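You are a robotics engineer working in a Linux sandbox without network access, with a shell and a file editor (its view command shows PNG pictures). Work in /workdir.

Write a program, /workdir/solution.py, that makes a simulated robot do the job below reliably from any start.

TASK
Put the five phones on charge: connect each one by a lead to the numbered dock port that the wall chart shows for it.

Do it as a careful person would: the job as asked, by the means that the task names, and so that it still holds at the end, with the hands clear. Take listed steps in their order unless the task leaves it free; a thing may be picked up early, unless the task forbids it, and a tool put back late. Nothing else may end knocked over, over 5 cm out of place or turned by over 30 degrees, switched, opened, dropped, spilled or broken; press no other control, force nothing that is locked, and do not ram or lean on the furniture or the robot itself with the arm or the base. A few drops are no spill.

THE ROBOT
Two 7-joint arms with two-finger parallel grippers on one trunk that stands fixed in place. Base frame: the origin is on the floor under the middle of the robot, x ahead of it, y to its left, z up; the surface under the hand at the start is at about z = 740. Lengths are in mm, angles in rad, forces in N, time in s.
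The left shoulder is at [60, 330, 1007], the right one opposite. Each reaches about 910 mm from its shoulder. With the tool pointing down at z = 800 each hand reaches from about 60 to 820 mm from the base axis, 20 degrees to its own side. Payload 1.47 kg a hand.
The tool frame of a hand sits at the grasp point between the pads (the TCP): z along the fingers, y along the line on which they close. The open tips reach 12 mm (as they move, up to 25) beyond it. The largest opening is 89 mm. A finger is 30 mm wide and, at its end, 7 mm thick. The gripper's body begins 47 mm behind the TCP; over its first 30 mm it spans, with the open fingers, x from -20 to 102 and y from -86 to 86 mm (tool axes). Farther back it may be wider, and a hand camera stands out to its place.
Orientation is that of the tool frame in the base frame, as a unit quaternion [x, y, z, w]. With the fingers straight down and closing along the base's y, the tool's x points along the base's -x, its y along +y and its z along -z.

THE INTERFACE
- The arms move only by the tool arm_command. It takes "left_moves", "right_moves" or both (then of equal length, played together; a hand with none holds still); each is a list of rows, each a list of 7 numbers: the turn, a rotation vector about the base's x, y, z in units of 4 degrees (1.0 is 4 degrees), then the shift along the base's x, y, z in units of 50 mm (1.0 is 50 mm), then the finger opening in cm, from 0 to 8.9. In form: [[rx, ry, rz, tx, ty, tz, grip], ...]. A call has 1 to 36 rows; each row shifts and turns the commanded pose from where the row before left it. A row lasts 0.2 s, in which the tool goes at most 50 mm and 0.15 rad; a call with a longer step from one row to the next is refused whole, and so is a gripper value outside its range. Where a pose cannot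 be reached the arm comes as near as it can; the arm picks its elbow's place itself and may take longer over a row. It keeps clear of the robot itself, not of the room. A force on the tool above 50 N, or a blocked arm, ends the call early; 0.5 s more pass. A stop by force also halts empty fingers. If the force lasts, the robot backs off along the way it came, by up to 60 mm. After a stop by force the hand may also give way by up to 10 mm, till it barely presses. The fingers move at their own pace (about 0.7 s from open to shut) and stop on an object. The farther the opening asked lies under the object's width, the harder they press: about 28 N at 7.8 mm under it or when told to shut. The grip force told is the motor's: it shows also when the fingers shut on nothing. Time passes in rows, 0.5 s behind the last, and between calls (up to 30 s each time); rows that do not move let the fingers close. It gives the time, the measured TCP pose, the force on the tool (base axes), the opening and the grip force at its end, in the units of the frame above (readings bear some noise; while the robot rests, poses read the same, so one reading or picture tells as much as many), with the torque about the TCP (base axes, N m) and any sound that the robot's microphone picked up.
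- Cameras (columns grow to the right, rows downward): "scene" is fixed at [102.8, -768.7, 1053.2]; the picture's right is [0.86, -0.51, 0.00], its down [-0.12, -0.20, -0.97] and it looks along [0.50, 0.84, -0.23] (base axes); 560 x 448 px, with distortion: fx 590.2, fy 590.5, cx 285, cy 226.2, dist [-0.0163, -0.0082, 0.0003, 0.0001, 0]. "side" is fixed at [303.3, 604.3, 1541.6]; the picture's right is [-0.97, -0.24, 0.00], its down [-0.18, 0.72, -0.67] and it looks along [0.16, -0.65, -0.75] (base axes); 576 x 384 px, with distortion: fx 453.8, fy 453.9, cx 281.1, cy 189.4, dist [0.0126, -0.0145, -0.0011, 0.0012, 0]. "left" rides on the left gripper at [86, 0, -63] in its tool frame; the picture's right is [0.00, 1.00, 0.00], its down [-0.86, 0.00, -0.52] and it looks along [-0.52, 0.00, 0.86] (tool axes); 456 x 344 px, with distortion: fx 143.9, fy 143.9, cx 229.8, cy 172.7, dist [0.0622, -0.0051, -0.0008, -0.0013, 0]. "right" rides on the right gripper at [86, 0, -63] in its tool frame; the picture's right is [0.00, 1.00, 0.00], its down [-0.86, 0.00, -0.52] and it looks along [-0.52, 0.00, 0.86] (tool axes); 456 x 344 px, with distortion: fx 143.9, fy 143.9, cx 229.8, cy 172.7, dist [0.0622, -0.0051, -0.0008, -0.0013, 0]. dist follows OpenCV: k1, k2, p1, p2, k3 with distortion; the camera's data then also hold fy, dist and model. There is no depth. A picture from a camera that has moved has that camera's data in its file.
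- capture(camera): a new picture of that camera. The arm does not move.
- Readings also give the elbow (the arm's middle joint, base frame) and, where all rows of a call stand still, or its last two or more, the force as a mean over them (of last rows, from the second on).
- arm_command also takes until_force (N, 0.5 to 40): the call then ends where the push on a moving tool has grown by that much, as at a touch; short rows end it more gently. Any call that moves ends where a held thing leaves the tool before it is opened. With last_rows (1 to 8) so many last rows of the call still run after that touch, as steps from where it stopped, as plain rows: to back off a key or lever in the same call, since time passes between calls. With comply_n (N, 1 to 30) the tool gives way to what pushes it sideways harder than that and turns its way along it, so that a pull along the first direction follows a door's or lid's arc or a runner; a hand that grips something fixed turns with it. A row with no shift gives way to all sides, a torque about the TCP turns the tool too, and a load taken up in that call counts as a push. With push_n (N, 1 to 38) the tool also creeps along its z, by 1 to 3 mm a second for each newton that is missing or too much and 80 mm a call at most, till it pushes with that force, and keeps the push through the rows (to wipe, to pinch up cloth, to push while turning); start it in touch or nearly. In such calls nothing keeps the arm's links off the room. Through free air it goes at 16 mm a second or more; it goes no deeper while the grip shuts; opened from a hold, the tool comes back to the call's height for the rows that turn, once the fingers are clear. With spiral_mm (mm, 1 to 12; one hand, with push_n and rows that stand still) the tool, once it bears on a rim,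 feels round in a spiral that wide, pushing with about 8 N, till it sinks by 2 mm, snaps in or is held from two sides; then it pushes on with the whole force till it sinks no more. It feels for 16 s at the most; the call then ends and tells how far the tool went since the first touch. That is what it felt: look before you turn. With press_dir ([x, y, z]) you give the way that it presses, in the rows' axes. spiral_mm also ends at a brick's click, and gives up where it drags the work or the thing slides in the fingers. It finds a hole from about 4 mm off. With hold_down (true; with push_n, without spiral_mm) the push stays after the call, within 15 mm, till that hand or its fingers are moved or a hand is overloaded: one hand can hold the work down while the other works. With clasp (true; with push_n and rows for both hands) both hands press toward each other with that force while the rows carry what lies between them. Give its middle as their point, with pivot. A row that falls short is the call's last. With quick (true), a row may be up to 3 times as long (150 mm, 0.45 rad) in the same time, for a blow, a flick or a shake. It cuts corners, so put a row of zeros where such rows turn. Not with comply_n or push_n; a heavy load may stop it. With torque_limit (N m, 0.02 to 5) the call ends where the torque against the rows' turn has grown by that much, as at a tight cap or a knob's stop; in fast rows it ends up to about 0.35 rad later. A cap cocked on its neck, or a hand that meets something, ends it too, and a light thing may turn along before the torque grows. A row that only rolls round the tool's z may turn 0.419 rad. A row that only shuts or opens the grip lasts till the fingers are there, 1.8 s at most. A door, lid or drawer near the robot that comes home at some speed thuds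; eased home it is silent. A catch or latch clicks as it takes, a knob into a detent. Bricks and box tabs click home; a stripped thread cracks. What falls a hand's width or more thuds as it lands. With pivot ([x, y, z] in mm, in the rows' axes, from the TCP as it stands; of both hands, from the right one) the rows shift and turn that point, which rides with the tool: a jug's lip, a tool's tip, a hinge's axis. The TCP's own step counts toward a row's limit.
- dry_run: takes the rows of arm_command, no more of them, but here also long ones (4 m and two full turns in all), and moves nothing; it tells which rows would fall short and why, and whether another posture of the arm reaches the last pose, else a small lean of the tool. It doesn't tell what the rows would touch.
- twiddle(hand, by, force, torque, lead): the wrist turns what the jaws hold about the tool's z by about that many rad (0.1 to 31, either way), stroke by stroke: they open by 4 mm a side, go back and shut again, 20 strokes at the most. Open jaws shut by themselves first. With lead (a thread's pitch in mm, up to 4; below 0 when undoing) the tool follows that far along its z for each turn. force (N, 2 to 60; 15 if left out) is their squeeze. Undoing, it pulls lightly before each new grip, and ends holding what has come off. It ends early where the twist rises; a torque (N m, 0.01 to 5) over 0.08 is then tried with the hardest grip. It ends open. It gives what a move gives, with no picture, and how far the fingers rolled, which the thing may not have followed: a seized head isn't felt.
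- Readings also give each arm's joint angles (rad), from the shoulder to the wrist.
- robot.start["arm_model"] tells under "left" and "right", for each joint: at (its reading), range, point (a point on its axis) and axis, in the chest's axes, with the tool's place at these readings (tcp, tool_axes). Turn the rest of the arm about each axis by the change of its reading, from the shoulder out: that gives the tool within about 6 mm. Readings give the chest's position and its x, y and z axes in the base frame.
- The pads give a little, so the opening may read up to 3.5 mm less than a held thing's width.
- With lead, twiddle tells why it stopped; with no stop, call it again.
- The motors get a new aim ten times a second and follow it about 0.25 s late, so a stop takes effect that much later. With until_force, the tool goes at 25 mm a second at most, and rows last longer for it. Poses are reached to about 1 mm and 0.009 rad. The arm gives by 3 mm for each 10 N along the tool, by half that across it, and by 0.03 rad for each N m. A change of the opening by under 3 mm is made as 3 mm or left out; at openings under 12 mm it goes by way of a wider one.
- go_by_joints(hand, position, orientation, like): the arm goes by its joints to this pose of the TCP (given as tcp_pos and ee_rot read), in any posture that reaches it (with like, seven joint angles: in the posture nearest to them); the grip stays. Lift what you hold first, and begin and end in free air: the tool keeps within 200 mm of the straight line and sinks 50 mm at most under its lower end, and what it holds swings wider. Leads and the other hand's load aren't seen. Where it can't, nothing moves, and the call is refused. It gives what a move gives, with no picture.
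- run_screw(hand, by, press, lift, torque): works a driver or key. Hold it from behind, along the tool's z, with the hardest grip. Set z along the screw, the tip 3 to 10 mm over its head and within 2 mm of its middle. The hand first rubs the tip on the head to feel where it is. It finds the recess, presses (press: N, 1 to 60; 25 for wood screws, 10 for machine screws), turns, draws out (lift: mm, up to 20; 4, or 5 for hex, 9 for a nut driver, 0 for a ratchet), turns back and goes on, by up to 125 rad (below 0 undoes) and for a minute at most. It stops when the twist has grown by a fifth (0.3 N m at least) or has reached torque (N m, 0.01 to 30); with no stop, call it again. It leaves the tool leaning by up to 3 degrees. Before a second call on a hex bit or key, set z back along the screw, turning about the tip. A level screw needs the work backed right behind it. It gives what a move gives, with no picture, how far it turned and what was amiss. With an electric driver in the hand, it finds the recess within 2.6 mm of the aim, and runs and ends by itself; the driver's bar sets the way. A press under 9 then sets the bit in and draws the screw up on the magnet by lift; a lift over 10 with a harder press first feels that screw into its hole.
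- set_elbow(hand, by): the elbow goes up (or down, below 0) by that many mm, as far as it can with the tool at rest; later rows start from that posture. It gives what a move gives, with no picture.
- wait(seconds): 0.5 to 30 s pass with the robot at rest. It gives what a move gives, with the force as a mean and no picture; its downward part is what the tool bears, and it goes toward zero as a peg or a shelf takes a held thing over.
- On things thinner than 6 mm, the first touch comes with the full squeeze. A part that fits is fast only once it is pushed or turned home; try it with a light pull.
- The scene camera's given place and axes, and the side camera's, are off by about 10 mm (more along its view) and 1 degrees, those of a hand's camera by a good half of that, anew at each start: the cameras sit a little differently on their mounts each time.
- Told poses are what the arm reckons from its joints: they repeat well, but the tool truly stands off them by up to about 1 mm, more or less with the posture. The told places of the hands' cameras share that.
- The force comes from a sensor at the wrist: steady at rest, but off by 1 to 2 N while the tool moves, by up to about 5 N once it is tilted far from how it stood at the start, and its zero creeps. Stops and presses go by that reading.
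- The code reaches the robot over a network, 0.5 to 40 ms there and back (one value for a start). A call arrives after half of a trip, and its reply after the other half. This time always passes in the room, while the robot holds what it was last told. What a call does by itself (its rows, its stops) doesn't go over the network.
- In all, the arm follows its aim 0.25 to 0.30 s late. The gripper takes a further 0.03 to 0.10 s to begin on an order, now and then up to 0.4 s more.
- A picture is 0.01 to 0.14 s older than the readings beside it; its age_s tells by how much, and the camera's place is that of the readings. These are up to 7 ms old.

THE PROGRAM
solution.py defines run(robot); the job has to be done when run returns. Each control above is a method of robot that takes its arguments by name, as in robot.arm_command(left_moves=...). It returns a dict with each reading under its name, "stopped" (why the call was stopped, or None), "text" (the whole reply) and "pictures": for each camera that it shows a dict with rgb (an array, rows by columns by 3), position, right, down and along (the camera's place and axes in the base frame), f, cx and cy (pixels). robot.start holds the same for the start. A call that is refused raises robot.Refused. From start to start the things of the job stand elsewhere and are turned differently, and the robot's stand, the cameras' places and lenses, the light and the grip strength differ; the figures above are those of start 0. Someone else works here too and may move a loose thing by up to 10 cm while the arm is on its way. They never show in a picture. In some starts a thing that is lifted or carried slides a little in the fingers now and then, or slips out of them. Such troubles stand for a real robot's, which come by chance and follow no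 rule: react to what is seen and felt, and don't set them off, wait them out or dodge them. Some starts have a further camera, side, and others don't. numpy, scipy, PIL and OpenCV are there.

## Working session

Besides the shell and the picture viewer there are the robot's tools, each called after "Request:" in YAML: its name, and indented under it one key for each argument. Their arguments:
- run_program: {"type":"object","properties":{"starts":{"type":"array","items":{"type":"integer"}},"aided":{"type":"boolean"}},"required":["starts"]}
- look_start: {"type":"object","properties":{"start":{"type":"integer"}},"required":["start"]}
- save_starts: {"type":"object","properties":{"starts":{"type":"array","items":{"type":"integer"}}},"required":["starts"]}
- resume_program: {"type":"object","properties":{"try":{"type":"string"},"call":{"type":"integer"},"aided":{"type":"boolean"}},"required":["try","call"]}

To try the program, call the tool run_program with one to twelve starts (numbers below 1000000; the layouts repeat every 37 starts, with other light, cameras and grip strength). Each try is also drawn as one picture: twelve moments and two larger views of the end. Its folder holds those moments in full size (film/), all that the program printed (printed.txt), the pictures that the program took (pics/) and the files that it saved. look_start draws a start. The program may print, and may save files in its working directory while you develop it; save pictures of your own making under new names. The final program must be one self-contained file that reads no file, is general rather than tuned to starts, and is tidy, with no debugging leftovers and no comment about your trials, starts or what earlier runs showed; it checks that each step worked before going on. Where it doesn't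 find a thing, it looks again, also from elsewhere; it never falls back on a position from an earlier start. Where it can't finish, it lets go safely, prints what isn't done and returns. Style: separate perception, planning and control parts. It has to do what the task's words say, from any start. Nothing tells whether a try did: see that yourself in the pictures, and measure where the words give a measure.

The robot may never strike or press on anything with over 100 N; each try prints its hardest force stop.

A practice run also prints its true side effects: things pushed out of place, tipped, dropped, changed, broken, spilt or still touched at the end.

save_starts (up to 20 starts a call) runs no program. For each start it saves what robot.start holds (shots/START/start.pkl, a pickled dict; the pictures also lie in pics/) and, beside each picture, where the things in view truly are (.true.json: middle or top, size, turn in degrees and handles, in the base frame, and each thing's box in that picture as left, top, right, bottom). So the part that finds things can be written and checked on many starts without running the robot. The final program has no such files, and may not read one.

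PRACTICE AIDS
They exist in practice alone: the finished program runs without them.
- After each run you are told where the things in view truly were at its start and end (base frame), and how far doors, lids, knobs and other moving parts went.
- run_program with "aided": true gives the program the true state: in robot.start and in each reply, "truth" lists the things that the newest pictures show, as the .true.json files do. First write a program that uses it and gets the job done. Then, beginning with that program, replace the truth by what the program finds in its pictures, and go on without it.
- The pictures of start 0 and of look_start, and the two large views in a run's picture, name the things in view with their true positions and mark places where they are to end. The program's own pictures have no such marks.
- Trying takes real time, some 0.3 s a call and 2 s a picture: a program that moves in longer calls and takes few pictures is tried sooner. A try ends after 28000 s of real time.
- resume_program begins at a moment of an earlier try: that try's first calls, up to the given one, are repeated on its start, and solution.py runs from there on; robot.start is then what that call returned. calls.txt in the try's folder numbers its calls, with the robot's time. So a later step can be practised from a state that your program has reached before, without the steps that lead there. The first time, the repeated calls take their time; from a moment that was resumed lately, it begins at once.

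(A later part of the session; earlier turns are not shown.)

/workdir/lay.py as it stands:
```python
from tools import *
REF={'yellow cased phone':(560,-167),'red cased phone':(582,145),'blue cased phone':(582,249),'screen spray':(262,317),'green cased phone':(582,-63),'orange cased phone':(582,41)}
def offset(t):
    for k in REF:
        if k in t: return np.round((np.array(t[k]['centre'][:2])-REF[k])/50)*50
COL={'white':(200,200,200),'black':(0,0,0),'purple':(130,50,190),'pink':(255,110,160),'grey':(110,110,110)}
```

```bash
cd /workdir && python sm.py '016_start21' -s | cut -c1-330
```

```text
== 016_start21

STATE whS -143,136,-10 | whW -134,189,-12 | blS -46,128,28 | blW -72,174,28 | puS -54,24,26 | puW -81,69,32 | piS -90,-114,-8 | piW -85,-61,-4 | grR -84,-236,30 | grW -114,-191,30
whW spread I [-133.8 189.3] -12 0.9 err [1.6 -1.2] 0  RELAY to [-72 312] rest 0.2 w 15.9 c 0 run 0.0
STATE whS -143,135,-12 WRONG(array([-143.4, 132.8, 4.4]), -30.0) | whW -71,312,-0 | blS -46,128,28 | blW -72,174,28 | puS -54,24,26 | puW -81,69,32 | piS -90,-114,-8 | piW -85,-61,-4 | grR -84,-236,30 | grW -114,-191,30
blW spread I [-71.6 173] 29 0.82 err [1 -0.7] 0  RELAY to [-72 208] rest 0.3 w 15.9 c 0 run 0.0
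STATE whS -143,135,-12 WRONG(array([-143.4, 132.8, 4.4]), -34.0) | whW -71,312,-0 | blS -45,126,28 | blW -71,208,-0 WRONG(array([-69.4, 207.9, 4.4]), 18.0) | puS -54,24,26 | puW -81,69,32 | piS -90,-114,-8 | piW -85,-61,-4 | grR -84,-236,30 | grW -114,-191,30
whS spread I [-143.6 133.4] -33 0.84 err [0.5 -0.4] -1  RELAY to [-72 260] rest -0.1 w 12.4 c 0 run 0.0
STATE whS -71,261,0 | whW -71,312,-0 | blS -45,126,28 WRONG(array([-44.4, 127.9, 4.4]), -6.0) | blW -71,208,-0 WRONG(array([-47.4, 217.9, 4.4]), -11.0) | puS -54,24,26 | puW -81,69,32 | piS -90,-114,-8 | piW -85,-61,-4 | grR -84,-236,30 | grW -114,-191,30
blS spread I [-45.1 128.7] -6 0.72 err [0.8 -0.8] 0  RELAY to [-72 156] rest 0.2 w 12.4 c 0 run 0.0
STATE whS -71,261,0 | whW -71,312,-0 | blS -72,156,-0 | blW -49,219,-8 | puS -54,24,26 | puW -81,69,32 | piS -90,-114,-8 | piW -85,-61,-4 | grR -84,-236,30 | grW -114,-191,30
puW spread I [-80.7 69.1] 32 0.8 err [1 -1] 0  RELAY to [-72 104] rest 0.2 w 15.9 c 0 run 0.0
STATE whS -71,261,0 | whW -71,312,-0 | blS -72,156,-0 | blW -49,219,-8 | puS -53,24,26 | puW -71,103,-0 WRONG(array([-73.4, 104.9, 4.4]), 37.0) | piS -90,-114,-8 | piW -85,-61,-4 | grR -84,-236,30 | grW -114,-191,30
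puS spread I [-50.8 24.5] 36 0.77 err [0 -0.8] 0  RELAY to [-72 52] rest 0.1 w 12.4 c 0 run 0.0
STATE whS -71,261,0 | whW -71,312,-0 | blS -72,156,-0 | blW -49,219,-8 | puS -71,52,0 WRONG(array([-62.3, 53.9, 4.4]), 29.0) | puW -74,105,42 | piS -90,-114,-8 | piW -85,-61,-4 WRONG(array([-89.3, -55.2, 5.4]), -19.0) | grR -84,-236,30 | grW -114,-191,30
piW spread I [-90.5 -54.3] -18 0.81 err [1.5 -0.4] -1  RELAY to [-72 0] rest 0.1 w 15.9 c 0 run 0.0
STATE whS -71,261,0 | whW -71,312,-0 | blS -72,156,-0 | blW -49,219,-8 | puS -71,52,0 WRONG(array([-61.3, 53.9, 4.4]), 33.0) | puW -74,105,42 | piS -91,-113,-10 | piW -72,-1,-0 | grR -84,-236,30 | grW -114,-191,30
piS spread I [-91.1 -113.9] -8 0.81 err [0.9 -0.2] 0  RELAY to [-72 -52] rest 0.1 w 12.4 c 0 run 0.0
STATE whS -71,261,0 | whW -71,312,-0 | blS -72,156,-0 | blW -49,219,-8 | puS -71,52,0 WRONG(array([-61.3, 53.9, 4.4]), 33.0) | puW -74,105,42 | piS -72,-51,-0 | piW -74,-1,2 | grR -84,-236,30 | grW -114,-191,30
grW spread I [-113 -190.9] 29 0.73 err [0.1 -1.6] 0  RELAY to [-72 -104] rest 0.1 w 15.9 c 0 run 0.0
STATE whS -71,261,0 | whW -71,312,-0 | blS -72,156,-0 | blW -49,219,-8 | puS -71,52,0 WRONG(array([-61.3, 53.9, 4.4]), 33.0) | puW -74,105,42 | piS -72,-51,-0 | piW -74,-1,2 | grR -84,-236,28 WRONG(array([-79.2, -238.1, 4.4]), -3.0) | grW -71,-103,0
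grR spread I [-81 -236.9] -2 0.58 err [1.9 -1.2] -1  RELAY to [-72 -156] rest 0.2 w 9.2 c 0 run 0.0
STATE whS -71,259,4 | whW -71,312,6 | blS -72,157,-2 | blW -49,219,-10 | puS -62,55,32 | puW -78,102,36 | piS -72,-51,2 | piW -74,-1,2 | grR -71,-156,0 | grW -72,-104,6
whS  I [-71 259.9] 3 0.93 err [0.5 -1.1] 0  GRIP rest 0.5 w 12.4 c 0 run 0.0 SEATED (0, 0) [5.7 0.1 0.6]
STATE whW -72,311,4 WRONG(array([-51.5, 317.9, 4.4]), -4.0) | blS -72,157,-2 | blW -49,219,-10 | puS -62,55,32 | puW -78,102,36 | piS -72,-51,2 | piW -74,-1,2 | grR -71,-156,0 | grW -72,-104,6
blS  I [-71.8 157.2] 0 0.72 err [0.4 -1.4] 0  GRIP rest 0.2 w 12.4 c 0 run 0.0 SEATED (0, 0) [5.7 0.1 0.5]
STATE whW -72,311,4 WRONG(array([-48.5, 319.9, 4.4]), 0.0) | blW -49,220,-4 | puS -62,55,32 | puW -78,102,36 | piS -72,-51,2 | piW -74,-1,2 | grR -71,-156,0 | grW -72,-104,6
puS  I [-61.1 54.4] 33 0.75 err [-0.5 -0.3] 0  GRIP rest 0.3 w 12.4 c 0 run 0.0 SEATED (0, 0) [6 -0.6 0.9]
STATE whW -72,311,4 WRONG(array([-48.5, 319.9, 4.4]), 0.0) | blW -49,220,-4 | puW -77,102,38 WRONG(array([-63.4, 113.9, 4.4]), 7.0) | piS -72,-51,2 | piW -74,-1,2 WRONG(array([-49.3, -0.1, 4.4]), -3.0) | grR -71,-156,0 | grW -72,-104,6
piS  I [-70.9 -51.9] 4 0.85 err [0.6 -0.3] 0  GRIP rest -0.2 w 12.4 c 0 run 0.0 SEATED (0, 0) [6.1 -0.4 0.5]
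STATE whW -72,311,4 WRONG(array([-48.5, 319.9, 4.4]), 0.0) | blW -49,220,-4 | puW -77,102,38 WRONG(array([-62.4, 114.9, 4.4]), 16.0) | piW -51,1,-2 WRONG(array([-36.3, -1.1, 4.4]), -2.0) | grR -71,-156,0 | grW -72,-104,6
grR  I [-69.8 -157.1] 3 0.54 err [0.6 -0.1] 0  GRIP rest 0.2 w 9.2 c 0 run 0.0 SEATED (0, 0) [14.5 -0.8 -0]
STATE whW -72,311,4 WRONG(array([-48.5, 319.9, 4.4]), 0.0) | blW -49,220,-4 | puW -77,102,38 WRONG(array([-62.4, 114.9, 4.4]), 16.0) | piW -51,1,-2 WRONG(array([-36.3, -1.1, 4.4]), -2.0) | grW -73,-105,10 WRONG(array([-65.2, -100.1, 4.4]), 5.0)
piW  I [-37.1 -0.4] -1 0.86 err [0.8 -0.7] -1  GRIP rest 0.1 w 15.9 c 0 run 0.0 SEATED (0, 1.4) [7.8 -0.1 0.4]
STATE whW -72,311,4 WRONG(array([-48.5, 319.9, 4.4]), 0.0) | blW -49,220,-4 | puW -77,102,38 WRONG(array([-72.4, 96.9, 4.4]), 60.0) | grW -73,-105,10 WRONG(array([-63.2, -100.1, 4.4]), 6.0)
grW  I [-64.7 -98.4] 6 0.78 err [1.3 -1.9] 0  RELAY to [-62 -116] rest 0.2 w 15.9 c 1 run 6.0
STATE whW -72,311,4 WRONG(array([-48.5, 319.9, 4.4]), 0.0) | blW -49,220,-4 | puW -77,102,38 WRONG(array([-73.4, 95.9, 4.4]), 60.0) | grW -61,-116,-0
grW  I [-59.8 -114.5] 0 0.78 err [1.6 -0.6] 0  GRIP rest -0.1 w 15.9 c 0 run 0.0 SEATED (0, 0) [7.2 -0.3]
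STATE whW -72,311,4 WRONG(array([-48.5, 319.9, 4.4]), 0.0) | blW -49,220,-4 | puW -77,102,38 WRONG(array([-79.4, 87.9, 4.4]), 49.0)
blW [-165 208] I [-48.5 219.5] -7 0.8 err [2.3 -1.3] 0  RELAY to [-165 196] rest 0.1 w 15.9 c 0 run 0.0
STATE whW -72,311,4 WRONG(array([-58.5, 316.9, 4.4]), 8.0) | blW -164,196,0 WRONG(array([-128.5, 239.8, 4.4]), 17.0) | puW -77,102,38 WRONG(array([-79.4, 87.9, 4.4]), 49.0)
puW  I [-80.9 88.2] 48 0.8 err [0.7 -1.4] 1  GRIP rest -0.0 w 15.9 c 0 run 0.0 SEATED (0, 0) [6 -0.3 0.3]
STATE whW -72,311,4 WRONG(array([-58.5, 316.9, 4.4]), 8.0) | blW -164,196,0 WRONG(array([-128.5, 239.8, 4.4]), 17.0)
blW  I [-130.1 240] 17 0.62 err [1.5 -0.6] 0  GRIP rest 0.2 w 15.9 c 0 run 6.0 !!#380 heard: pop SEATED (0, 0) [7.6 -0.1 0.2] PRESS 0.0 0.0
STATE whS -70,144,50 | whW -116,-115,178
whS  I [-69.7 145.7] 46 0.84 err [-0.4 -0.8] 1 [738.0, 757.0] RELAY to [-104.7 185.7] CORD [-62.1 70.6] rest -0.0 w 2.4 c 0 run 0.0
STATE whS -89,180,9 WRONG(array([-108.4, 136.8, 39.4]), -8.0) | whW -116,-115,178 WRONG(array([-125.2, -108.2, 11.4]), -148.0)
whS  INSPECT False [-45.6 199.3] -60 0.91 err [6.2 -2.2] 0 [737.0, 769.0]
STATE whS -42,200,-70 WRONG(array([-44.4, 192.9, 13.4]), -60.0) | whW -136,-66,-118
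whS  I [-46.3 193.9] -41 0.66 err [2.1 0.5] -19 [737.0, 769.0]
STATE whS -42,199,-70 WRONG(array([-44.4, 192.9, 13.4]), -60.0) | whW -136,-66,-118
whW  I [-132.7 -65.9] -123 0.93 err [2.7 -0] -6 [737.0, 769.0] RELAY to [-72 312] FLIP rest 3.7 w 16.5 c 0 run 0.0
STATE whS -42,199,-70 WRONG(array([-41.4, 187.9, 8.4]), 176.0) | whW -74,314,-23 WRONG(array([-72.5, 310.9, 15.4]), -46.0)
whW  I [-73.2 312.3] -53 0.68 err [1.6 -0.3] 7 [737.0, 774.0] RELAY to [-62 312] FLIP rest 0.3 w 15.9 c 0 run 0.0
STATE whS -42,199,-70 WRONG(array([-41.4, 188.9, 9.4]), 175.0) | whW -60,313,0 WRONG(array([-43.5, 304.9, 9.4]), 51.0)
whW  I [-43.5 306.2] -59 EDGE 0.9 err [1.1 -0.7] 110 [739.0, 758.0] RELAY to [-72 312] FLIP rest 0.5 w 9.2 c 0 run 0.0
STATE whS -43,185,-2 WRONG(array([-42.4, 183.9, 8.4]), -172.0) | whW -72,295,-1 WRONG(array([-72.5, 301.9, 6.4]), -158.0)
whW  I [-74.1 302.3] 22 0.96 err [1.3 -1.1] -180 [739.0, 753.0] GRIP rest 0.1 w 15.9 c 0 run 0.0 PUSH jammed (0, -1.4) [9.3 -0.3 -4.1] !!#585 heard: pop
STATE whS -37,179,10 WRONG(array([-34.4, 179.9, 7.4]), -169.0) | whW -73,313,20 WRONG(array([-71.5, 311.9, 5.4]), -162.0)
whW  I [-73.4 311.8] 18 0.95 err [1.9 -0.6] -180  GRIP rest -0.0 w 15.9 c 0 run 0.0 SEATED (0, 0) [7 -0.4 0.5]
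STATE whS -37,179,10 WRONG(array([-18.4, 169.9, 4.4]), -89.0)
whS  I [-20 171.4] 90 0.75 err [-1.5 -1.6] -179 
STATE whS -20,172,90 WRONG(array([-18.4, 169.9, 4.4]), -89.0)
whS  I [-19.4 172.2] 94 0.82 err [-2.4 -0.8] 177 
STATE whS -21,172,88 WRONG(array([-18.4, 169.9, 4.4]), -89.0)
whS  I [-19.3 171.6] 90 0.45 err [-1.7 -0.9] -179 
STATE whS -20,172,90 WRONG(array([-18.4, 169.9, 4.4]), -89.0)
whS  I [-19.3 172] 92 0.83 err [-2.1 -0.8] 179 
STATE whS -21,171,88 WRONG(array([-18.4, 169.9, 4.4]), -89.0)
whS  I [-19.8 171.5] 89 0.46 err [-1.6 -1.4] -178 
STATE whS -20,172,88 WRONG(array([-18.4, 169.9, 4.4]), -89.0)
whS  I [-19.4 171.7] 90 0.47 err [-1.8 -1] -179 
STATE whS -21,172,88 WRONG(array([-18.4, 169.9, 4.4]), -89.0)
whS  I [-19.9 171.6] 90 0.47 err [-1.7 -1.5] -179 
STATE whS -20,173,90 WRONG(array([-18.4, 169.9, 4.4]), -89.0)
whS  I [-19.5 172.1] 93 0.83 err [-2.2 -0.9] 178 
STATE whS -20,171,88 WRONG(array([-18.4, 169.9, 4.4]), -89.0)
whS  I [-19 171.3] 88 0.46 err [-1.4 -0.7] -177 
Not done: .
REAL 1652 cpu 41
```

```bash
cd /workdir && python sm.py '016_start10' | cut -c1-260; python sm.py '016_start24' | cut -c1-260;  python sm.py '016_start26' | cut -c1-260
```

```text
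== 016_start10

whW spread I [-135.7 201.3] -1 0.92 err [1.3 0.9] 0 [740.0, 751.0] RELAY to [-72 312] rest 1.3 w 16.0 c 0 run 42.0
blW spread I [-75.8 154] -55 0.82 err [1 -0.4] -1  RELAY to [-72 208] rest 1.1 w 16.0 c 0 run 0.0
piS spread I [-111.8 -22.4] 14 0.88 err [-1.2 -0.2] -1  RELAY to [-72 -52] rest 1.1 w 12.2 c 1 run -36.0
grW spread I [-153.2 -151.6] 37 0.79 err [0.4 0.7] 0  RELAY to [-72 -104] rest 1.5 w 16.0 c 0 run 0.0
grR spread I [-113 -194.2] 10 0.54 err [0.8 0.2] 0  RELAY to [-72 -156] rest 1.3 w 8.8 c 0 run 0.0
whS spread I [-125.7 156.3] -30 0.88 err [1.1 0.4] 1  RELAY to [-72 260] rest 1.1 w 11.9 c 6 run -36.0
blS spread I [-27.7 225.4] -36 0.9 err [1.2 -1] -1  RELAY to [-72 185.4] CORD [-126 243.4] rest 1.1 w 2.7 c 10 run 0.0
puW spread I [-62.1 46] 21 0.72 err [0.3 -0.2] 1  RELAY to [-72 104] rest 1.0 w 16.0 c 0 run 0.0
piW spread I [-124.5 29.8] 11 0.85 err [-0.2 0.3] 0  RELAY to [-72 32] rest 1.1 w 16.0 c 0 run 24.0
puS spread I [-38.7 -2.1] 13 0.77 err [-0.2] 0  RELAY to [-112 60] rest 1.1 w 12.2 c 0 run 0.0
whW spread I [-90.4 297.8] 21 0.91 err [1.3 -0.3] 0  RELAY to [-72 312] rest 1.2 w 16.0 c 0 run 0.0
piW spread I [-71.8 31.5] 3 0.8 err [0 0.5] 0  RELAY to [-72 0] rest 0.9 w 16.0 c 0 run 0.0
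blS spread I [-30.2 221.7] -20 0.87 err [1.1 -0.5] 0  RELAY to [-62 148] rest 1.1 w 12.2 c 0 run 0.0
blW spread I [-32.5 254] -14 0.89 err [1.3 0.2] -1  RELAY to [-72 220] rest 1.0 w 16.0 c 0 run 0.0
whS spread I [-101.6 178.1] 2 0.85 err [1.3 0.9] 1  RELAY to [-72 260] rest 1.1 w 3.1 c 0 run -36.0
blS spread I [-21.3 248.3] -11 0.93 err [0.2 -0.4] -2 [739.0, 753.0] RELAY to [-72 208.3] rest 6.7 w 2.7 c 75 run -42.0
blW spread I [-30.1 278.3] -7 0.91 err [0.9 0.7] 2  RELAY to [-132 266.3] CORD [-74.8 283.4] rest 1.9 w 2.4 c 5 run 0.0
blW [-72 208] I [-131.7 267.8] 2 0.81 err [0.5 -0.7] 0  RELAY to [-102 184] rest 1.1 w 16.0 c 0 run 0.0
whS  I [-38.9 260] 21 0.93 err [0.6 -0.4] 1  GRIP rest 1.3 w 12.2 c 0 run 0.0 SEATED (0, 0) [5.8 0 -0]
blW [-72 208] I [-79.6 191.4] -21 0.85 err [1.6 -0.9] 0 [739.0, 751.0] RELAY to [-92 176] rest 6.3 w 0.0 c 14 run 24.0
blW [-72 208] I [-77.6 191.6] -19 0.82 err [0.4 -0.5] 0 [740.0, 751.0] RELAY to [-62 188] rest 5.9 w 0.0 c 15 run 0.0
blS  I [-85.3 221.6] 6 0.74 err [1 0.3] 0  GRIP rest 2.3 w 12.2 c 0 run 0.0
blS  I [-110.7 156.4] -5 0.71 err [38.5 -1.1] -6 [746.0, 761.0] GRIP rest 1.3 w 4.4 c 0 run 0.0
blS  INSPECT False [-20.6 187.6] 2 0.57 err [-12.9 -3.2] -10 [747.0, 761.0]
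puS  I [-109.6 58.6] 10 0.77 err [-0.2 -0.5] 0  GRIP rest 1.1 w 12.2 c 0 run 0.0 SEATED (0, 0) [7 0.4 -0.1]
piS  I [-72.9 -51.7] 1 0.81 err [-0.1 -0.3] 0  GRIP rest 1.4 w 12.2 c 0 run 0.0 SEATED (0, 0) [5.6 -0.4 0.1]
grR  I [-71.3 -155.8] 0 0.56 err [1.1 -0.2] 0  GRIP rest 1.4 w 8.8 c 0 run 0.0 SEATED (0, 0) [12.3 -0.5 -0.7]
piW  I [-63.7 5.8] 4 0.86 err [-0.2 0.1] 0  GRIP rest 1.3 w 16.0 c 0 run 0.0 SEATED (0, 0) [7.7 -0.4 -0.3]
grW  I [-60 -97.4] 7 0.79 err [-0.1 0.3] 0  GRIP rest 1.3 w 16.0 c 0 run 0.0 SEATED (0, 1.4) [9.6 0 1]
puW  I [-70.2 106.5] 7 0.78 err [0.7 0.4] 0  GRIP rest 1.1 w 16.0 c 0 run 0.0 SEATED (0, 1.4) [7.9 0.1 0.2]
blW  I [-30 187.1] 1 0.79 err [4.6 -0.4] 2 
whW  I [-51.4 316.6] 27 0.91 err [1.4 -0.4] 0  GRIP rest 1.1 w 16.0 c 0 run 0.0 SEATED (0, 0) [6.7 0 0.2]
blS  I [-75.2 187.9] 177 EDGE 0.78 err [-40.9 1.9] 174 [747.0, 761.0] !!#642 left hand out of reach, approached as far as the arm can: row 9 (row 9 RELAY to [-62 156] rest 1.0 w 4.4 c 0 run 0.0
blS  I [-89.8 165.2] -35 EDGE 0.54 err [51.3 -4.7] -10  RELAY to [-144.8 156] CORD [-151.3 241.1] FLIP rest 1.1 w 2.4 c 0 run 0.0
blS  INSPECT False [-142.2 155] 0 0.54 err [63.8 -1.7] -10 
blS  I [-97.8 152.5] 167 0.64 err [-18.7 -4.8] -177  !!#697 left hand out of reach, approached as far as the arm can: row 6 (row 6 !!#698 left hand out of reach, approached as far as the arm can: row 3 (row 3 RELAY to [-62 192] rest 1.1 w 8.5 c 9 run -48.0
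blS  I [-49.5 214.8] -70 0.44 err [0.5 -1.1] -1 [739.0, 751.0] RELAY to [-132 166.8] CORD [-73.4 251.2] rest 5.2 w 0.0 c 0 run 0.0
blW  I [-84 180.4] -63 0.85 err [0.6 0.4] 0 [740.0, 751.0] GRIP rest 4.4 w 16.0 c 10 run 36.0 !!#745 stopped in row 5 (right hand): the held thing left the tool; the comma
blW  I [-75.9 183.5] -52 0.82 err [1.5 -0.6] -1 [740.0, 751.0] GRIP rest 1.1 w 16.0 c 0 run 0.0 SEATED (0, 0) [6.2 0.3 0.1]
blS  I [-10.9 175.3] 64 0.86 err [-0.7 0.2] -178  RELAY to [-72 128] CORD [-31.9 144] rest 2.5 w 2.4 c 0 run 0.0
blS  I [-71 118.3] -23 0.76 err [0.5 -0.1] -180  RELAY to [-76 148] rest 1.3 w 12.2 c 47 run 12.0
blS  I [-73.2 155.4] -6 0.82 err [0.8 -0.4] -180 [739.0, 752.0] GRIP rest 1.2 w 12.2 c 0 run 0.0 PUSH rim (-2.8, 0) [-3.4 -3.3 0.3]
blS  I [-59.7 169.5] 3 0.85 err [0.2 -0.6] 177 [738.0, 756.0] GRIP rest 0.9 w 12.9 c 0 run 0.0 PUSH rim (-2.8, 0) [-2.9 -2.6 0.2]
blS  I [-63.8 161.2] -7 0.73 err [0.4 -0.2] 171 [736.0, 763.0] GRIP rest 0.9 w 12.9 c 1 run 0.0 PUSH rim (-2.8, 0) [-3.2 -1.4 0.8]
blS  I [-70.4 156.9] -11 0.66 err [0.9 0.2] 173 [736.0, 764.0] GRIP rest 0.9 w 12.9 c 0 run 0.0 PUSH jammed (0, 0) [-2 0.4 3.8]
Not done: .
REAL 2573 cpu 53
== 016_start24
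 !!#2 left hand out of reach, approached as far as the arm can: row 9 (row 9
blW spread I [-79.7 192.2] 17 0.87 err [1.5 -0.1] -1  RELAY to [-72 208] rest 1.0 w 15.9 c 0 run 0.0
blS spread I [-64.3 140.2] 16 0.75 err [1.1] 0  RELAY to [-72 156] rest 0.8 w 12.4 c 0 run 0.0
piW spread I [-123.5 77.7] 16 0.88 err [1.5 0.4] 0  RELAY to [-72 104] rest 1.1 w 15.9 c 0 run 0.0
puS spread I [-37.2 -11.4] 6 0.78 err [1.1 -0.1] 0  RELAY to [-72 -52] rest 1.1 w 12.4 c 0 run 0.0
grW spread I [-74.8 -147.8] -1 0.76 err [1.9 0.4] 0  RELAY to [-72 -104] rest 1.3 w 15.9 c 0 run 0.0
grR spread I [-72.1 -201.8] -1 0.6 err [2.3 0.4] 0  RELAY to [-72 -156] rest 1.2 w 9.2 c 0 run 0.0
piS spread I [-107.4 25.7] 21 0.91 err [1.1 -0.6] -1  RELAY to [-92 68] rest 0.9 w 12.4 c 1 run -36.0
puW spread I [-40 43.6] -3 0.8 err [0.8] 0  RELAY to [-72 0] rest 1.1 w 15.9 c 0 run 0.0
piS spread I [-92.1 65.5] 14 0.86 err [0.9 -0.2] 0  RELAY to [-72 52] rest 1.1 w 12.4 c 0 run 0.0
whS  I [-90.1 261.6] -13 0.92 err [0.7 0.1] -1  GRIP rest 1.3 w 12.4 c 0 run 0.0 SEATED (0, 0) [7 -0.2]
blS  I [-71.1 156.3] 5 0.78 err [0.9 0.2] -1  GRIP rest 1.3 w 12.4 c 0 run 0.0 SEATED (0, 0) [6.3 0.1 -0.6]
piS  I [-71.4 51.5] 0 0.85 err [0.3 0.1] 0  GRIP rest 1.3 w 12.4 c 0 run 0.0 SEATED (0, 0) [7.2 0.4 -0]
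puS  I [-72.4 -52.8] -19 0.76 err [1.2 0.8] -1  GRIP rest 1.3 w 12.4 c 0 run 0.0 SEATED (0, 0) [6.9 -0.2 -0.2]
grR  I [-71.7 -155.8] 2 0.55 err [2.8 0.2] 0  GRIP rest 1.1 w 9.2 c 0 run 0.0 SEATED (0, 0) [13.7 -0.1 -0.2]
puW  I [-61 0.8] -18 0.8 err [1.9 0.3] 0  GRIP rest 1.3 w 15.9 c 0 run 0.0 SEATED (0, 0) [7.1 -0.2 0.2]
grW  I [-61 -96.3] 10 0.79 err [2.1 0.5] 0  GRIP rest 1.3 w 15.9 c 6 run 0.0 SEATED (0, 0) [7.6 0.3 0.2]
blW [-165 208] I [-65.5 212.7] 8 0.86 err [1.3 0.7] 0  RELAY to [-165 208] rest 1.2 w 15.9 c 0 run 0.0
piW  I [-62.2 90.9] 48 0.84 err [1.1 -0.3] 0  GRIP rest 1.4 w 15.9 c 0 run 0.0 SEATED (0, 0) [6 -0.2 -0.4]
blW  I [-149.1 230.4] 61 0.73 err [2.1 0.3] 2  GRIP rest 1.3 w 15.9 c 0 run 0.0
blW  I [-158.8 215.6] 43 0.87 err [0.3 -0.5] 1 [738.0, 757.0] GRIP rest 1.1 w 16.5 c 0 run 0.0 PUSH jammed (-1.4, 0.7) [10.2 0 -1.6]
blW  I [-164.2 213.2] 38 0.79 err [0 0.3] 6 [737.0, 762.0] GRIP rest 1.2 w 16.5 c 0 run 0.0 PUSH rim (-2.8, 0) [-3.5 -1.9 -0.2]
whW  I [-76.6 315.8] -30 0.93 err [1.2 0.3] 0  GRIP rest 1.3 w 15.9 c 0 run 0.0 SEATED (0, 0) [6.5 0.2 -0.1]
blW  I [-149.6 196.3] 37 0.83 err [-0.5 0.5] 10 [737.0, 766.0] GRIP rest 37.8 w 21.9 c 0 run -12.0
blW  INSPECT False [-138.9 186.4] 34 0.34 err [1.4 -0.9] 8 [737.0, 764.0]
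blW  INSPECT False [-307.2 185.4] 94 EDGE 0.61 err [-10.7 -169.5] -52 [737.0, 764.0]
blW  INSPECT False [-139.2 186.1] 34 0.36 err [1.8 -0.8] 8 [737.0, 764.0] MISSING blW ?[-137.3  186.5   11.1]
blW  INSPECT False [-306.9 187.7] 93 EDGE 0.56 err [-10.1 -169.3] -51 [737.0, 764.0]
blW  INSPECT False [-139.2 186.1] 34 0.36 err [1.8 -0.8] 8 [737.0, 764.0]
blW  INSPECT False [-306.9 148] -92 EDGE 0.62 err [-44.4 168.1] 134 [737.0, 764.0] MISSING blW ?[-137.3  186.5   11.1] MISSING blW ?[-137.3  186.5   11.1] MISSING blW ?[-137.3  186.5   11.1]
Not done: .
REAL 1675 cpu 45
== 016_start26

whW spread I [-126.1 240.2] 3 0.89 err [0.8 0.6] 0  RELAY to [-72 312] rest 1.0 w 16.1 c 0 run 0.0
whS spread I [-122.2 185.8] -8 0.9 err [0.7 0.1] 0  RELAY to [-72 260] rest 1.2 w 12.5 c 0 run 0.0
puW spread I [-60.6 52.9] 13 0.79 err [0.5 1.8] 0  RELAY to [-72 208] rest 1.3 w 16.1 c 0 run 0.0
blW spread I [-128.9 24.2] -13 0.92 err [1.2 0.9] 0  RELAY to [-145 64.2] CORD [-225.9 91.3] rest 0.9 w 2.9 c 8 run 0.0
puS spread I [-79.5 -0.3] -17 0.82 err [0.8 0.4] 0  RELAY to [-72 156] rest 1.2 w 12.5 c 0 run 0.0
blS spread I [-140.1 -28.2] -13 0.86 err [0.5 0.2] 0  RELAY to [-72 52] rest 1.1 w 12.5 c 0 run 0.0
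piW spread I [-58.3 -64.8] 4 0.86 err [-0.2 1.6] 0  RELAY to [-62 0] rest 1.0 w 16.1 c 0 run 0.0
piS spread I [-53.8 -118.6] 3 0.84 err [-0.8 1.4] 0  RELAY to [-72 -52] rest 1.0 w 12.5 c 0 run 0.0
puW spread I [-90.3 192.8] 20 0.83 err [0.2 1] 0  RELAY to [-72 208] rest 1.2 w 16.1 c 0 run 0.0
blW spread I [-118.2 27.5] -38 0.89 err [0.3 0.7] -1  RELAY to [-72 104] rest 1.3 w 16.1 c 0 run 12.0
blS spread INSPECT False [-77.3 102.1] -8 0.89 err [18.1 -0.8] -3 
whS  I [-71.1 259.4] 0 0.9 err [0.7 1.4] 0  GRIP rest 1.1 w 12.5 c 0 run 0.0 SEATED (0, 0) [7.9 0.4 0.8]
puS  I [-70.4 156.1] 21 0.8 err [0.2 0.6] -1  GRIP rest 1.3 w 12.5 c 0 run 0.0 SEATED (0, 0) [6.8 0.3 -0.2]
blS  INSPECT False [-77.8 102.4] 0 0.85 err [18.3 -3.7] -8 
blS  INSPECT False [-77.8 100.7] -4 0.85 err [18.4 -0.6] -4 
blS  I [-109.4 101] -1 EDGE 0.66 err [50 -1.3] -7  RELAY to [-72 52] rest 1.0 w 4.4 c 0 run 0.0
blS  I [-32.6 66.1] 25 0.76 err [1.2 0.1] 0  GRIP rest 1.1 w 12.5 c 0 run 0.0 SEATED (0, 0) [6.6 0.3 -0.1]
piS  I [-70.3 -52.1] 7 0.86 err [-0.1 1.9] 0  GRIP rest 1.2 w 12.5 c 0 run 0.0 SEATED (0, 0) [7.7 -0.2 0.1]
grR  I [-112.8 -152.7] 1 0.65 err [0.2 1.5] 0  GRIP rest 1.3 w 8.8 c 0 run 0.0 SEATED (0, 0) [14.8 -0.1 -0.1]
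piW  I [-58.5 1] 3 0.87 err [0 1.7] 0  GRIP rest 1.0 w 16.1 c 0 run 0.0 SEATED (0, 0) [8.2 -1 0.3]
blW [-72 104] I [-25.1 31.3] -15 0.94 err [0.7 -0.4] -1  RELAY to [-72 87.3] CORD [-126.7 57.5] rest 1.3 w 2.3 c 0 run 0.0
grW  I [-108.8 -84.5] 38 0.85 err [0.8 2.3] 0  RELAY to [-123.8 -76] CORD [-182.3 -158.1] rest 1.1 w 2.1 c 0 run 0.0
grW  I [-123 -55.4] 21 0.82 err [-0.1 1.4] 0  GRIP rest 1.1 w 16.1 c 0 run 0.0 SEATED (0, 0) [8.9 -0.5 0.1]
puW [-165 208] I [-71.9 207.9] 3 0.82 err [0.5 -0.1] -1  RELAY to [-155 180] rest 1.1 w 16.1 c 0 run 0.0
blW  I [-54 74.4] -11 0.81 err [0.4 0.5] 0  RELAY to [-72 88] CORD [-90.4 80.9] rest 1.1 w 2.9 c 0 run 0.0
blW  I [-66.5 93.5] 3 0.85 err [1 0.2] 0  GRIP rest 1.2 w 16.1 c 0 run 0.0 SEATED (0, 0) [8.3 0.4 0.2]
puW  I [-125.1 241.7] 28 EDGE 0.84 err [1.1 -1.5] -4  RELAY to [-185 180] CORD [-213.1 193.4] rest 1.1 w 3.1 c 0 run 0.0
puW  I [-209.8 210] 60 0.6 err [1 0.1] 0  GRIP rest 1.1 w 16.1 c 0 run -12.0 SEATED (0, 0) [6.9 0.5 0.5]
whW  I [-51 323.3] 16 0.91 err [1 1.2] 0  GRIP rest 1.2 w 16.1 c 0 run 0.0 SEATED (0, 0) [7.4 0.5 -0.3]
REAL 1161 cpu 32
```

```bash
cd /workdir && grep -n -A22 "GRIP black lead's wide" runs/016_start24/log.txt | head -40 | cut -c1-200; echo; grep -n -A16 "GRIP black lead's wide" runs/016_start21/log.txt | head -24 | cut -c1-200; ls runs/016_start24 | head -80; cat data.py
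```

```text
473:GRIP black lead's wide plug into port 4 rest 1.3 width 15.9 crowding 0 run 0.0
474-   #378 arm l t655 [376.2, 203.5, 826.4] [40.7, 0.1, -0.1] F [-0.2, 0.3, 0.0] w 15.9 q -1.8 
475-   #379 arm l t663 [423.1, 30.5, 826.7] [9.1, -0.1, -0.0] F [0.0, 0.5, 0.1] w 15.9 q -2.5 
476-   #380 arm l t668 [451.9, -17.2, 780.7] [0.1, -0.3, -0.1] F [0.1, 0.4, 0.2] w 15.9 q -2.7 
477-   #381 arm l t677 [390.8, 136.8, 824.9] [-0.0, 0.3, -0.3] F [0.1, 0.6, 0.5] w 15.9 q -2.5 
478-   #382 arm l t684 [326.5, 296.6, 824.6] [-0.0, 0.2, -0.3] F [0.0, 0.5, 0.0] w 15.9 q -2.5 
479-   #383 arm l t687 [326.7, 296.7, 770.6] [0.1, 0.2, -0.3] F [0.2, 0.4, 0.4] w 15.9 q -2.5 
480-   #384 arm l t689 [326.7, 296.7, 766.2] [0.1, 0.2, -0.3] F [0.1, 0.4, 0.9] w 15.9 q -2.5 TOUCH
481-   #385 arm l t690 [326.7, 296.7, 766.2] [0.1, 0.2, -0.3] F [0.06, 0.42, 0.66] w 21.9 q -2.5 
482-   #386 arm l t694 [324.1, 296.9, 845.2] [0.1, 0.2, -0.3] F [-0.1, 0.4, 0.6] w 21.9 q -2.5 
483-   #387 arm l t695 [457.3, 302.3, 874.6] [0.1, 15.2, 0.1] F [-0.1, 0.2, 0.3] w 21.9 q -2.8 
484-   #388 shot 55 left survey
485-   #389 arm l t697 [456.8, 162.5, 874.2] [0.1, 15.2, 0.1] F [-0.4, 0.1, 0.1] w 21.9 q -2.5 
486-   #390 shot 56 left survey
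487-   #391 arm l t698 [457.5, 163.7, 938.8] [0.3, 15.1, 0.1] F [0.4, 0.0, 0.5] w 21.9 q -2.6 
488-   #392 go_ l t700 [329.5, 500.3, 1020.5] [30.3, -0.1, -0.0] F [0.0, 0.3, 0.3] w 21.9 q [-2.3, 1.2, 2.3, 2.3, -0.8, 1.8, -2.3] 
489-   #393 go_ r t703 [458.5, 23.4, 939.4] [0.0, 14.9, 0.0] F [0.0, -0.7, -0.3] w 21.9 q [-0.1, 0.6, 1.0, 1.6, -0.3, 1.4, -2.2] 
490-   #394 arm r t705 [458.3, 23.5, 874.3] [0.0, 14.9, 0.1] F [0.2, -0.6, 0.7] w 21.9 q -2.2 
491-   #395 shot 57 right survey
492-   #396 arm r t706 [457.8, -116.9, 874.7] [0.0, 14.9, 0.1] F [0.3, -0.3, 0.6] w 21.9 q -2.5 
493-   #397 shot 58 right survey
494-STATE whW -77,316,-28 | blW -160,215,42
495-TASK black lead's wide plug into port 4 None
--
507:GRIP black lead's wide plug into port 4 rest 1.1 width 16.5 crowding 0 run 0.0
508-   #408 arm l t730 [372.2, 192.8, 826.8] [28.5, -0.2, 0.2] F [0.2, 0.4, 0.2] w 16.5 q -1.4 
509-   #409 arm l t738 [429.6, 23.6, 826.6] [5.0, 0.0, 0.0] F [-0.2, 0.4, -0.2] w 16.5 q -1.7 
510-   #410 arm l t742 [457.8, -14.0, 782.3] [0.0, 0.1, 0.1] F [-0.3, 0.5, 0.1] w 16.5 q -1.7 
511-   #411 shot 60 left pre
512-HELD pre [-6.2 -0.  19.3] (2.0, 82, [754.0, 772.0])
513-   #412 arm l t744 [468.3, -14.8, 781.3] [0.0, 0.1, 0.1] F [-0.13, 0.55, 0.17] w 16.5 q -1.8 
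514-   #413 arm l t745 [470.4, -14.8, 781.8] [0.0, 0.3, 0.2] F [-3.97, 1.82, 1.68] w 16.5 q -1.8 
515-   #414 arm l t747 [470.6, -14.8, 781.8] [-0.2, 0.5, 0.3] F [-8.51, 2.46, 2.67] w 16.5 q -1.8 
516-   #415 arm l t748 [470.7, -14.7, 781.9] [-0.5, 0.8, 0.3] F [-12.54, 2.37, 1.86] w 16.5 q -1.8 
517-   #416 arm l t750 [470.9, -14.6, 782.0] [-0.6, 1.1, 0.5] F [-16.87, 2.89, 2.68] w 16.5 q -1.8 
518-   #417 arm l t752 [471.2, -14.9, 782.1] [-0.8, 1.3, 0.4] F [-20.89, 3.05, 3.74] w 16.5 q -1.8 
519-   #418 arm l t753 [470.8, -14.9, 781.7] [-0.3, 0.3, 0.1] F [-2.85, -1.47, -1.97] w 16.5 q -1.8 
520-   #419 arm l t754 [469.2, -13.4, 782.0] [0.1, -0.0, 0.1] F [-0.3, 0.7, 0.2] w 16.5 q -1.8 
521-   #420 arm l t756 [467.8, -15.2, 783.1] [0.0, 0.1, 0.1] F [-0.41, 0.54, 0.21] w 16.5 q -1.8 
522-   #421 arm l t757 [470.3, -15.0, 782.1] [0.0, 0.3, 0.2] F [-2.69, 0.73, -1.72] w 16.5 q -1.8 

481:GRIP black lead's wide plug into port 4 rest 0.2 width 15.9 crowding 0 run 6.0
482-   #378 arm l t666 [488.2, 168.7, 827.5] [11.6, 0.2, -0.4] F [0.4, 0.1, -0.1] w 15.9 q -2.0 
483-   #379 arm l t674 [528.1, -3.1, 827.0] [2.9, -0.2, -0.1] F [0.5, 2.8, -0.1] w 15.9 q -1.9 
484-   #380 arm l t679 [556.6, -61.9, 780.9] [-0.2, -0.1, -0.5] F [0.5, -0.4, -0.1] w 15.9 q -2.0 heard: pop
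485-   #381 shot 54 left pre
486-HELD pre [-6.4 -0.9 20.9] (0.0, 90, [756.0, 765.0])
487-   #382 arm l t681 [566.9, -62.5, 780.8] [-0.2, -0.1, -0.5] F [-0.25, -0.47, -0.02] w 15.9 q -2.0 
488-   #383 arm l t682 [570.0, -63.1, 780.6] [-0.3, 0.1, -0.3] F [-3.61, -0.28, 0.23] w 15.9 q -2.0 
489-   #384 arm l t684 [571.0, -63.4, 780.6] [-0.5, 0.3, -0.3] F [-6.05, 1.17, 1.29] w 15.9 q -2.0 
490-   #385 arm l t686 [572.3, -63.7, 780.9] [-0.5, 0.5, -0.3] F [-9.24, 1.08, 1.88] w 15.9 q -2.0 
491-   #386 arm l t687 [573.1, -63.9, 781.0] [-0.6, 0.8, -0.3] F [-11.53, 0.41, 0.99] w 15.9 q -2.1 
492-   #387 arm l t689 [573.8, -63.9, 781.1] [-0.6, 1.0, -0.1] F [-15.05, 2.52, 2.4] w 15.9 q -2.1 
493-   #388 arm l t690 [578.0, -63.9, 780.8] [-0.7, 0.9, -0.3] F [-13.94, 0.87, 2.21] w 15.9 q -2.1 heard: snap
494-   #389 arm l t692 [577.8, -64.0, 780.5] [-0.2, 0.1, -0.3] F [-1.86, -1.79, -0.44] w 15.9 q -2.1 
495-SEATED black lead's wide plug into port 4 (0, 0) [ 7.6 -0.1  0.2]
496-   #390 arm l t693 [578.6, -63.4, 781.6] [-0.2, 0.1, -0.3] F [-0.34, -0.84, 0.14] w 21.9 q -2.1 
497-   #391 arm l t696 [576.4, -63.0, 845.1] [-0.2, 0.1, -0.3] F [-0.1, -0.4, -0.1] w 21.9 q -2.1 
calls.txt
film
film.png
log.txt
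pics
printed.txt
shot_001_left_find_dock.pkl
shot_002_left_find_dock.pkl
shot_003_left_calibrate_arm.pkl
shot_004_left_calibrate_arm.pkl
shot_005_left_calibrate_arm.pkl
shot_006_left_calibrate_arm.pkl
shot_007_left_calibrate_arm.pkl
shot_008_left_calibrate_arm.pkl
shot_009_right_calibrate_arm.pkl
shot_010_right_calibrate_arm.pkl
shot_011_right_calibrate_arm.pkl
shot_012_right_calibrate_arm.pkl
shot_013_right_calibrate_arm.pkl
shot_014_right_calibrate_arm.pkl
shot_015_right_read_assignment.pkl
shot_016_right_survey.pkl
shot_017_right_survey.pkl
shot_018_left_survey.pkl
shot_019_left_survey.pkl
shot_020_left_inspect.pkl
shot_021_left_inspect.pkl
shot_022_left_inspect.pkl
shot_023_right_inspect.pkl
shot_024_right_inspect.pkl
shot_025_right_inspect.pkl
shot_026_left_inspect.pkl
shot_027_right_inspect.pkl
shot_028_left_survey.pkl
shot_029_left_survey.pkl
shot_030_right_survey.pkl
shot_031_right_survey.pkl
shot_032_left_inspect.pkl
shot_033_left_survey.pkl
shot_034_left_survey.pkl
shot_035_right_survey.pkl
shot_036_right_survey.pkl
shot_037_left_inspect.pkl
shot_038_left_pre.pkl
shot_039_left_inspect.pkl
shot_040_left_pre.pkl
shot_041_left_inspect.pkl
shot_042_left_pre.pkl
shot_043_right_inspect.pkl
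shot_044_right_pre.pkl
shot_045_right_inspect.pkl
shot_046_right_pre.pkl
shot_047_right_inspect.pkl
shot_048_right_pre.pkl
shot_049_right_inspect.pkl
shot_050_right_pre.pkl
shot_051_left_inspect.pkl
shot_052_left_inspect.pkl
shot_053_left_pre.pkl
shot_054_left_inspect.pkl
shot_055_left_survey.pkl
shot_056_left_survey.pkl
shot_057_right_survey.pkl
shot_058_right_survey.pkl
shot_059_left_inspect.pkl
shot_060_left_pre.pkl
shot_061_left_survey.pkl
shot_062_left_survey.pkl
shot_063_right_survey.pkl
shot_064_right_survey.pkl
shot_065_left_inspect.pkl
shot_066_left_pre.pkl
shot_067_left_survey.pkl
shot_068_left_survey.pkl
shot_069_right_survey.pkl
shot_070_right_survey.pkl
shot_071_left_inspect.pkl
shot_072_left_pre.pkl
shot_073_left_inspect.pkl
shot_074_left_survey.pkl
from lay import *; import main as M, os
from main import Pose, Rotation, hand_axes, View, level_pose
np.set_printoptions(suppress=True,linewidth=220,precision=2)
I=Pose(np.zeros(3),np.eye(3))
def view(s,frame=I,mount=np.zeros(6)):
    c=s['cam']; st=s['state']; v=View(s['pic'],Pose(st[c+'_tcp_pos'],Rotation.from_quat(st[c+'_ee_rot']).as_matrix()),st[c+'_width'],frame,mount); v.shot=s; return v
def runs(p): return [os.path.basename(d) for d in sorted(glob.glob('/workdir/runs/'+p))]
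def true_dock(run): 
    o=offset(truth(int(run.split('start')[1])%37)); return level_pose(498+o[0],-11+o[1],740,0)
def cal(r,c):
    o,a,m=pickle.load(open('/workdir/tmp/cal.pkl','rb'))[r,c]; return Pose(o,a),m
def views(r,pat): return [view(s,*cal(r,s['cam'])) for s in shots(r,pat) if s['cam']!='scene']
u8=lambda im:np.clip(im,0,255).astype(np.uint8)
def plugs_true(r,s):
    D=true_dock(r); o={}
    for t in s['truth'] or []:
        if t['name'].endswith('plug'):
            k,c,_=t['name'].split(); o[c,k]=(D.inner(t['centre']),M.wrap(t['yaw']+90),t['tilt'],t['foot_top_z'])
    return o
```

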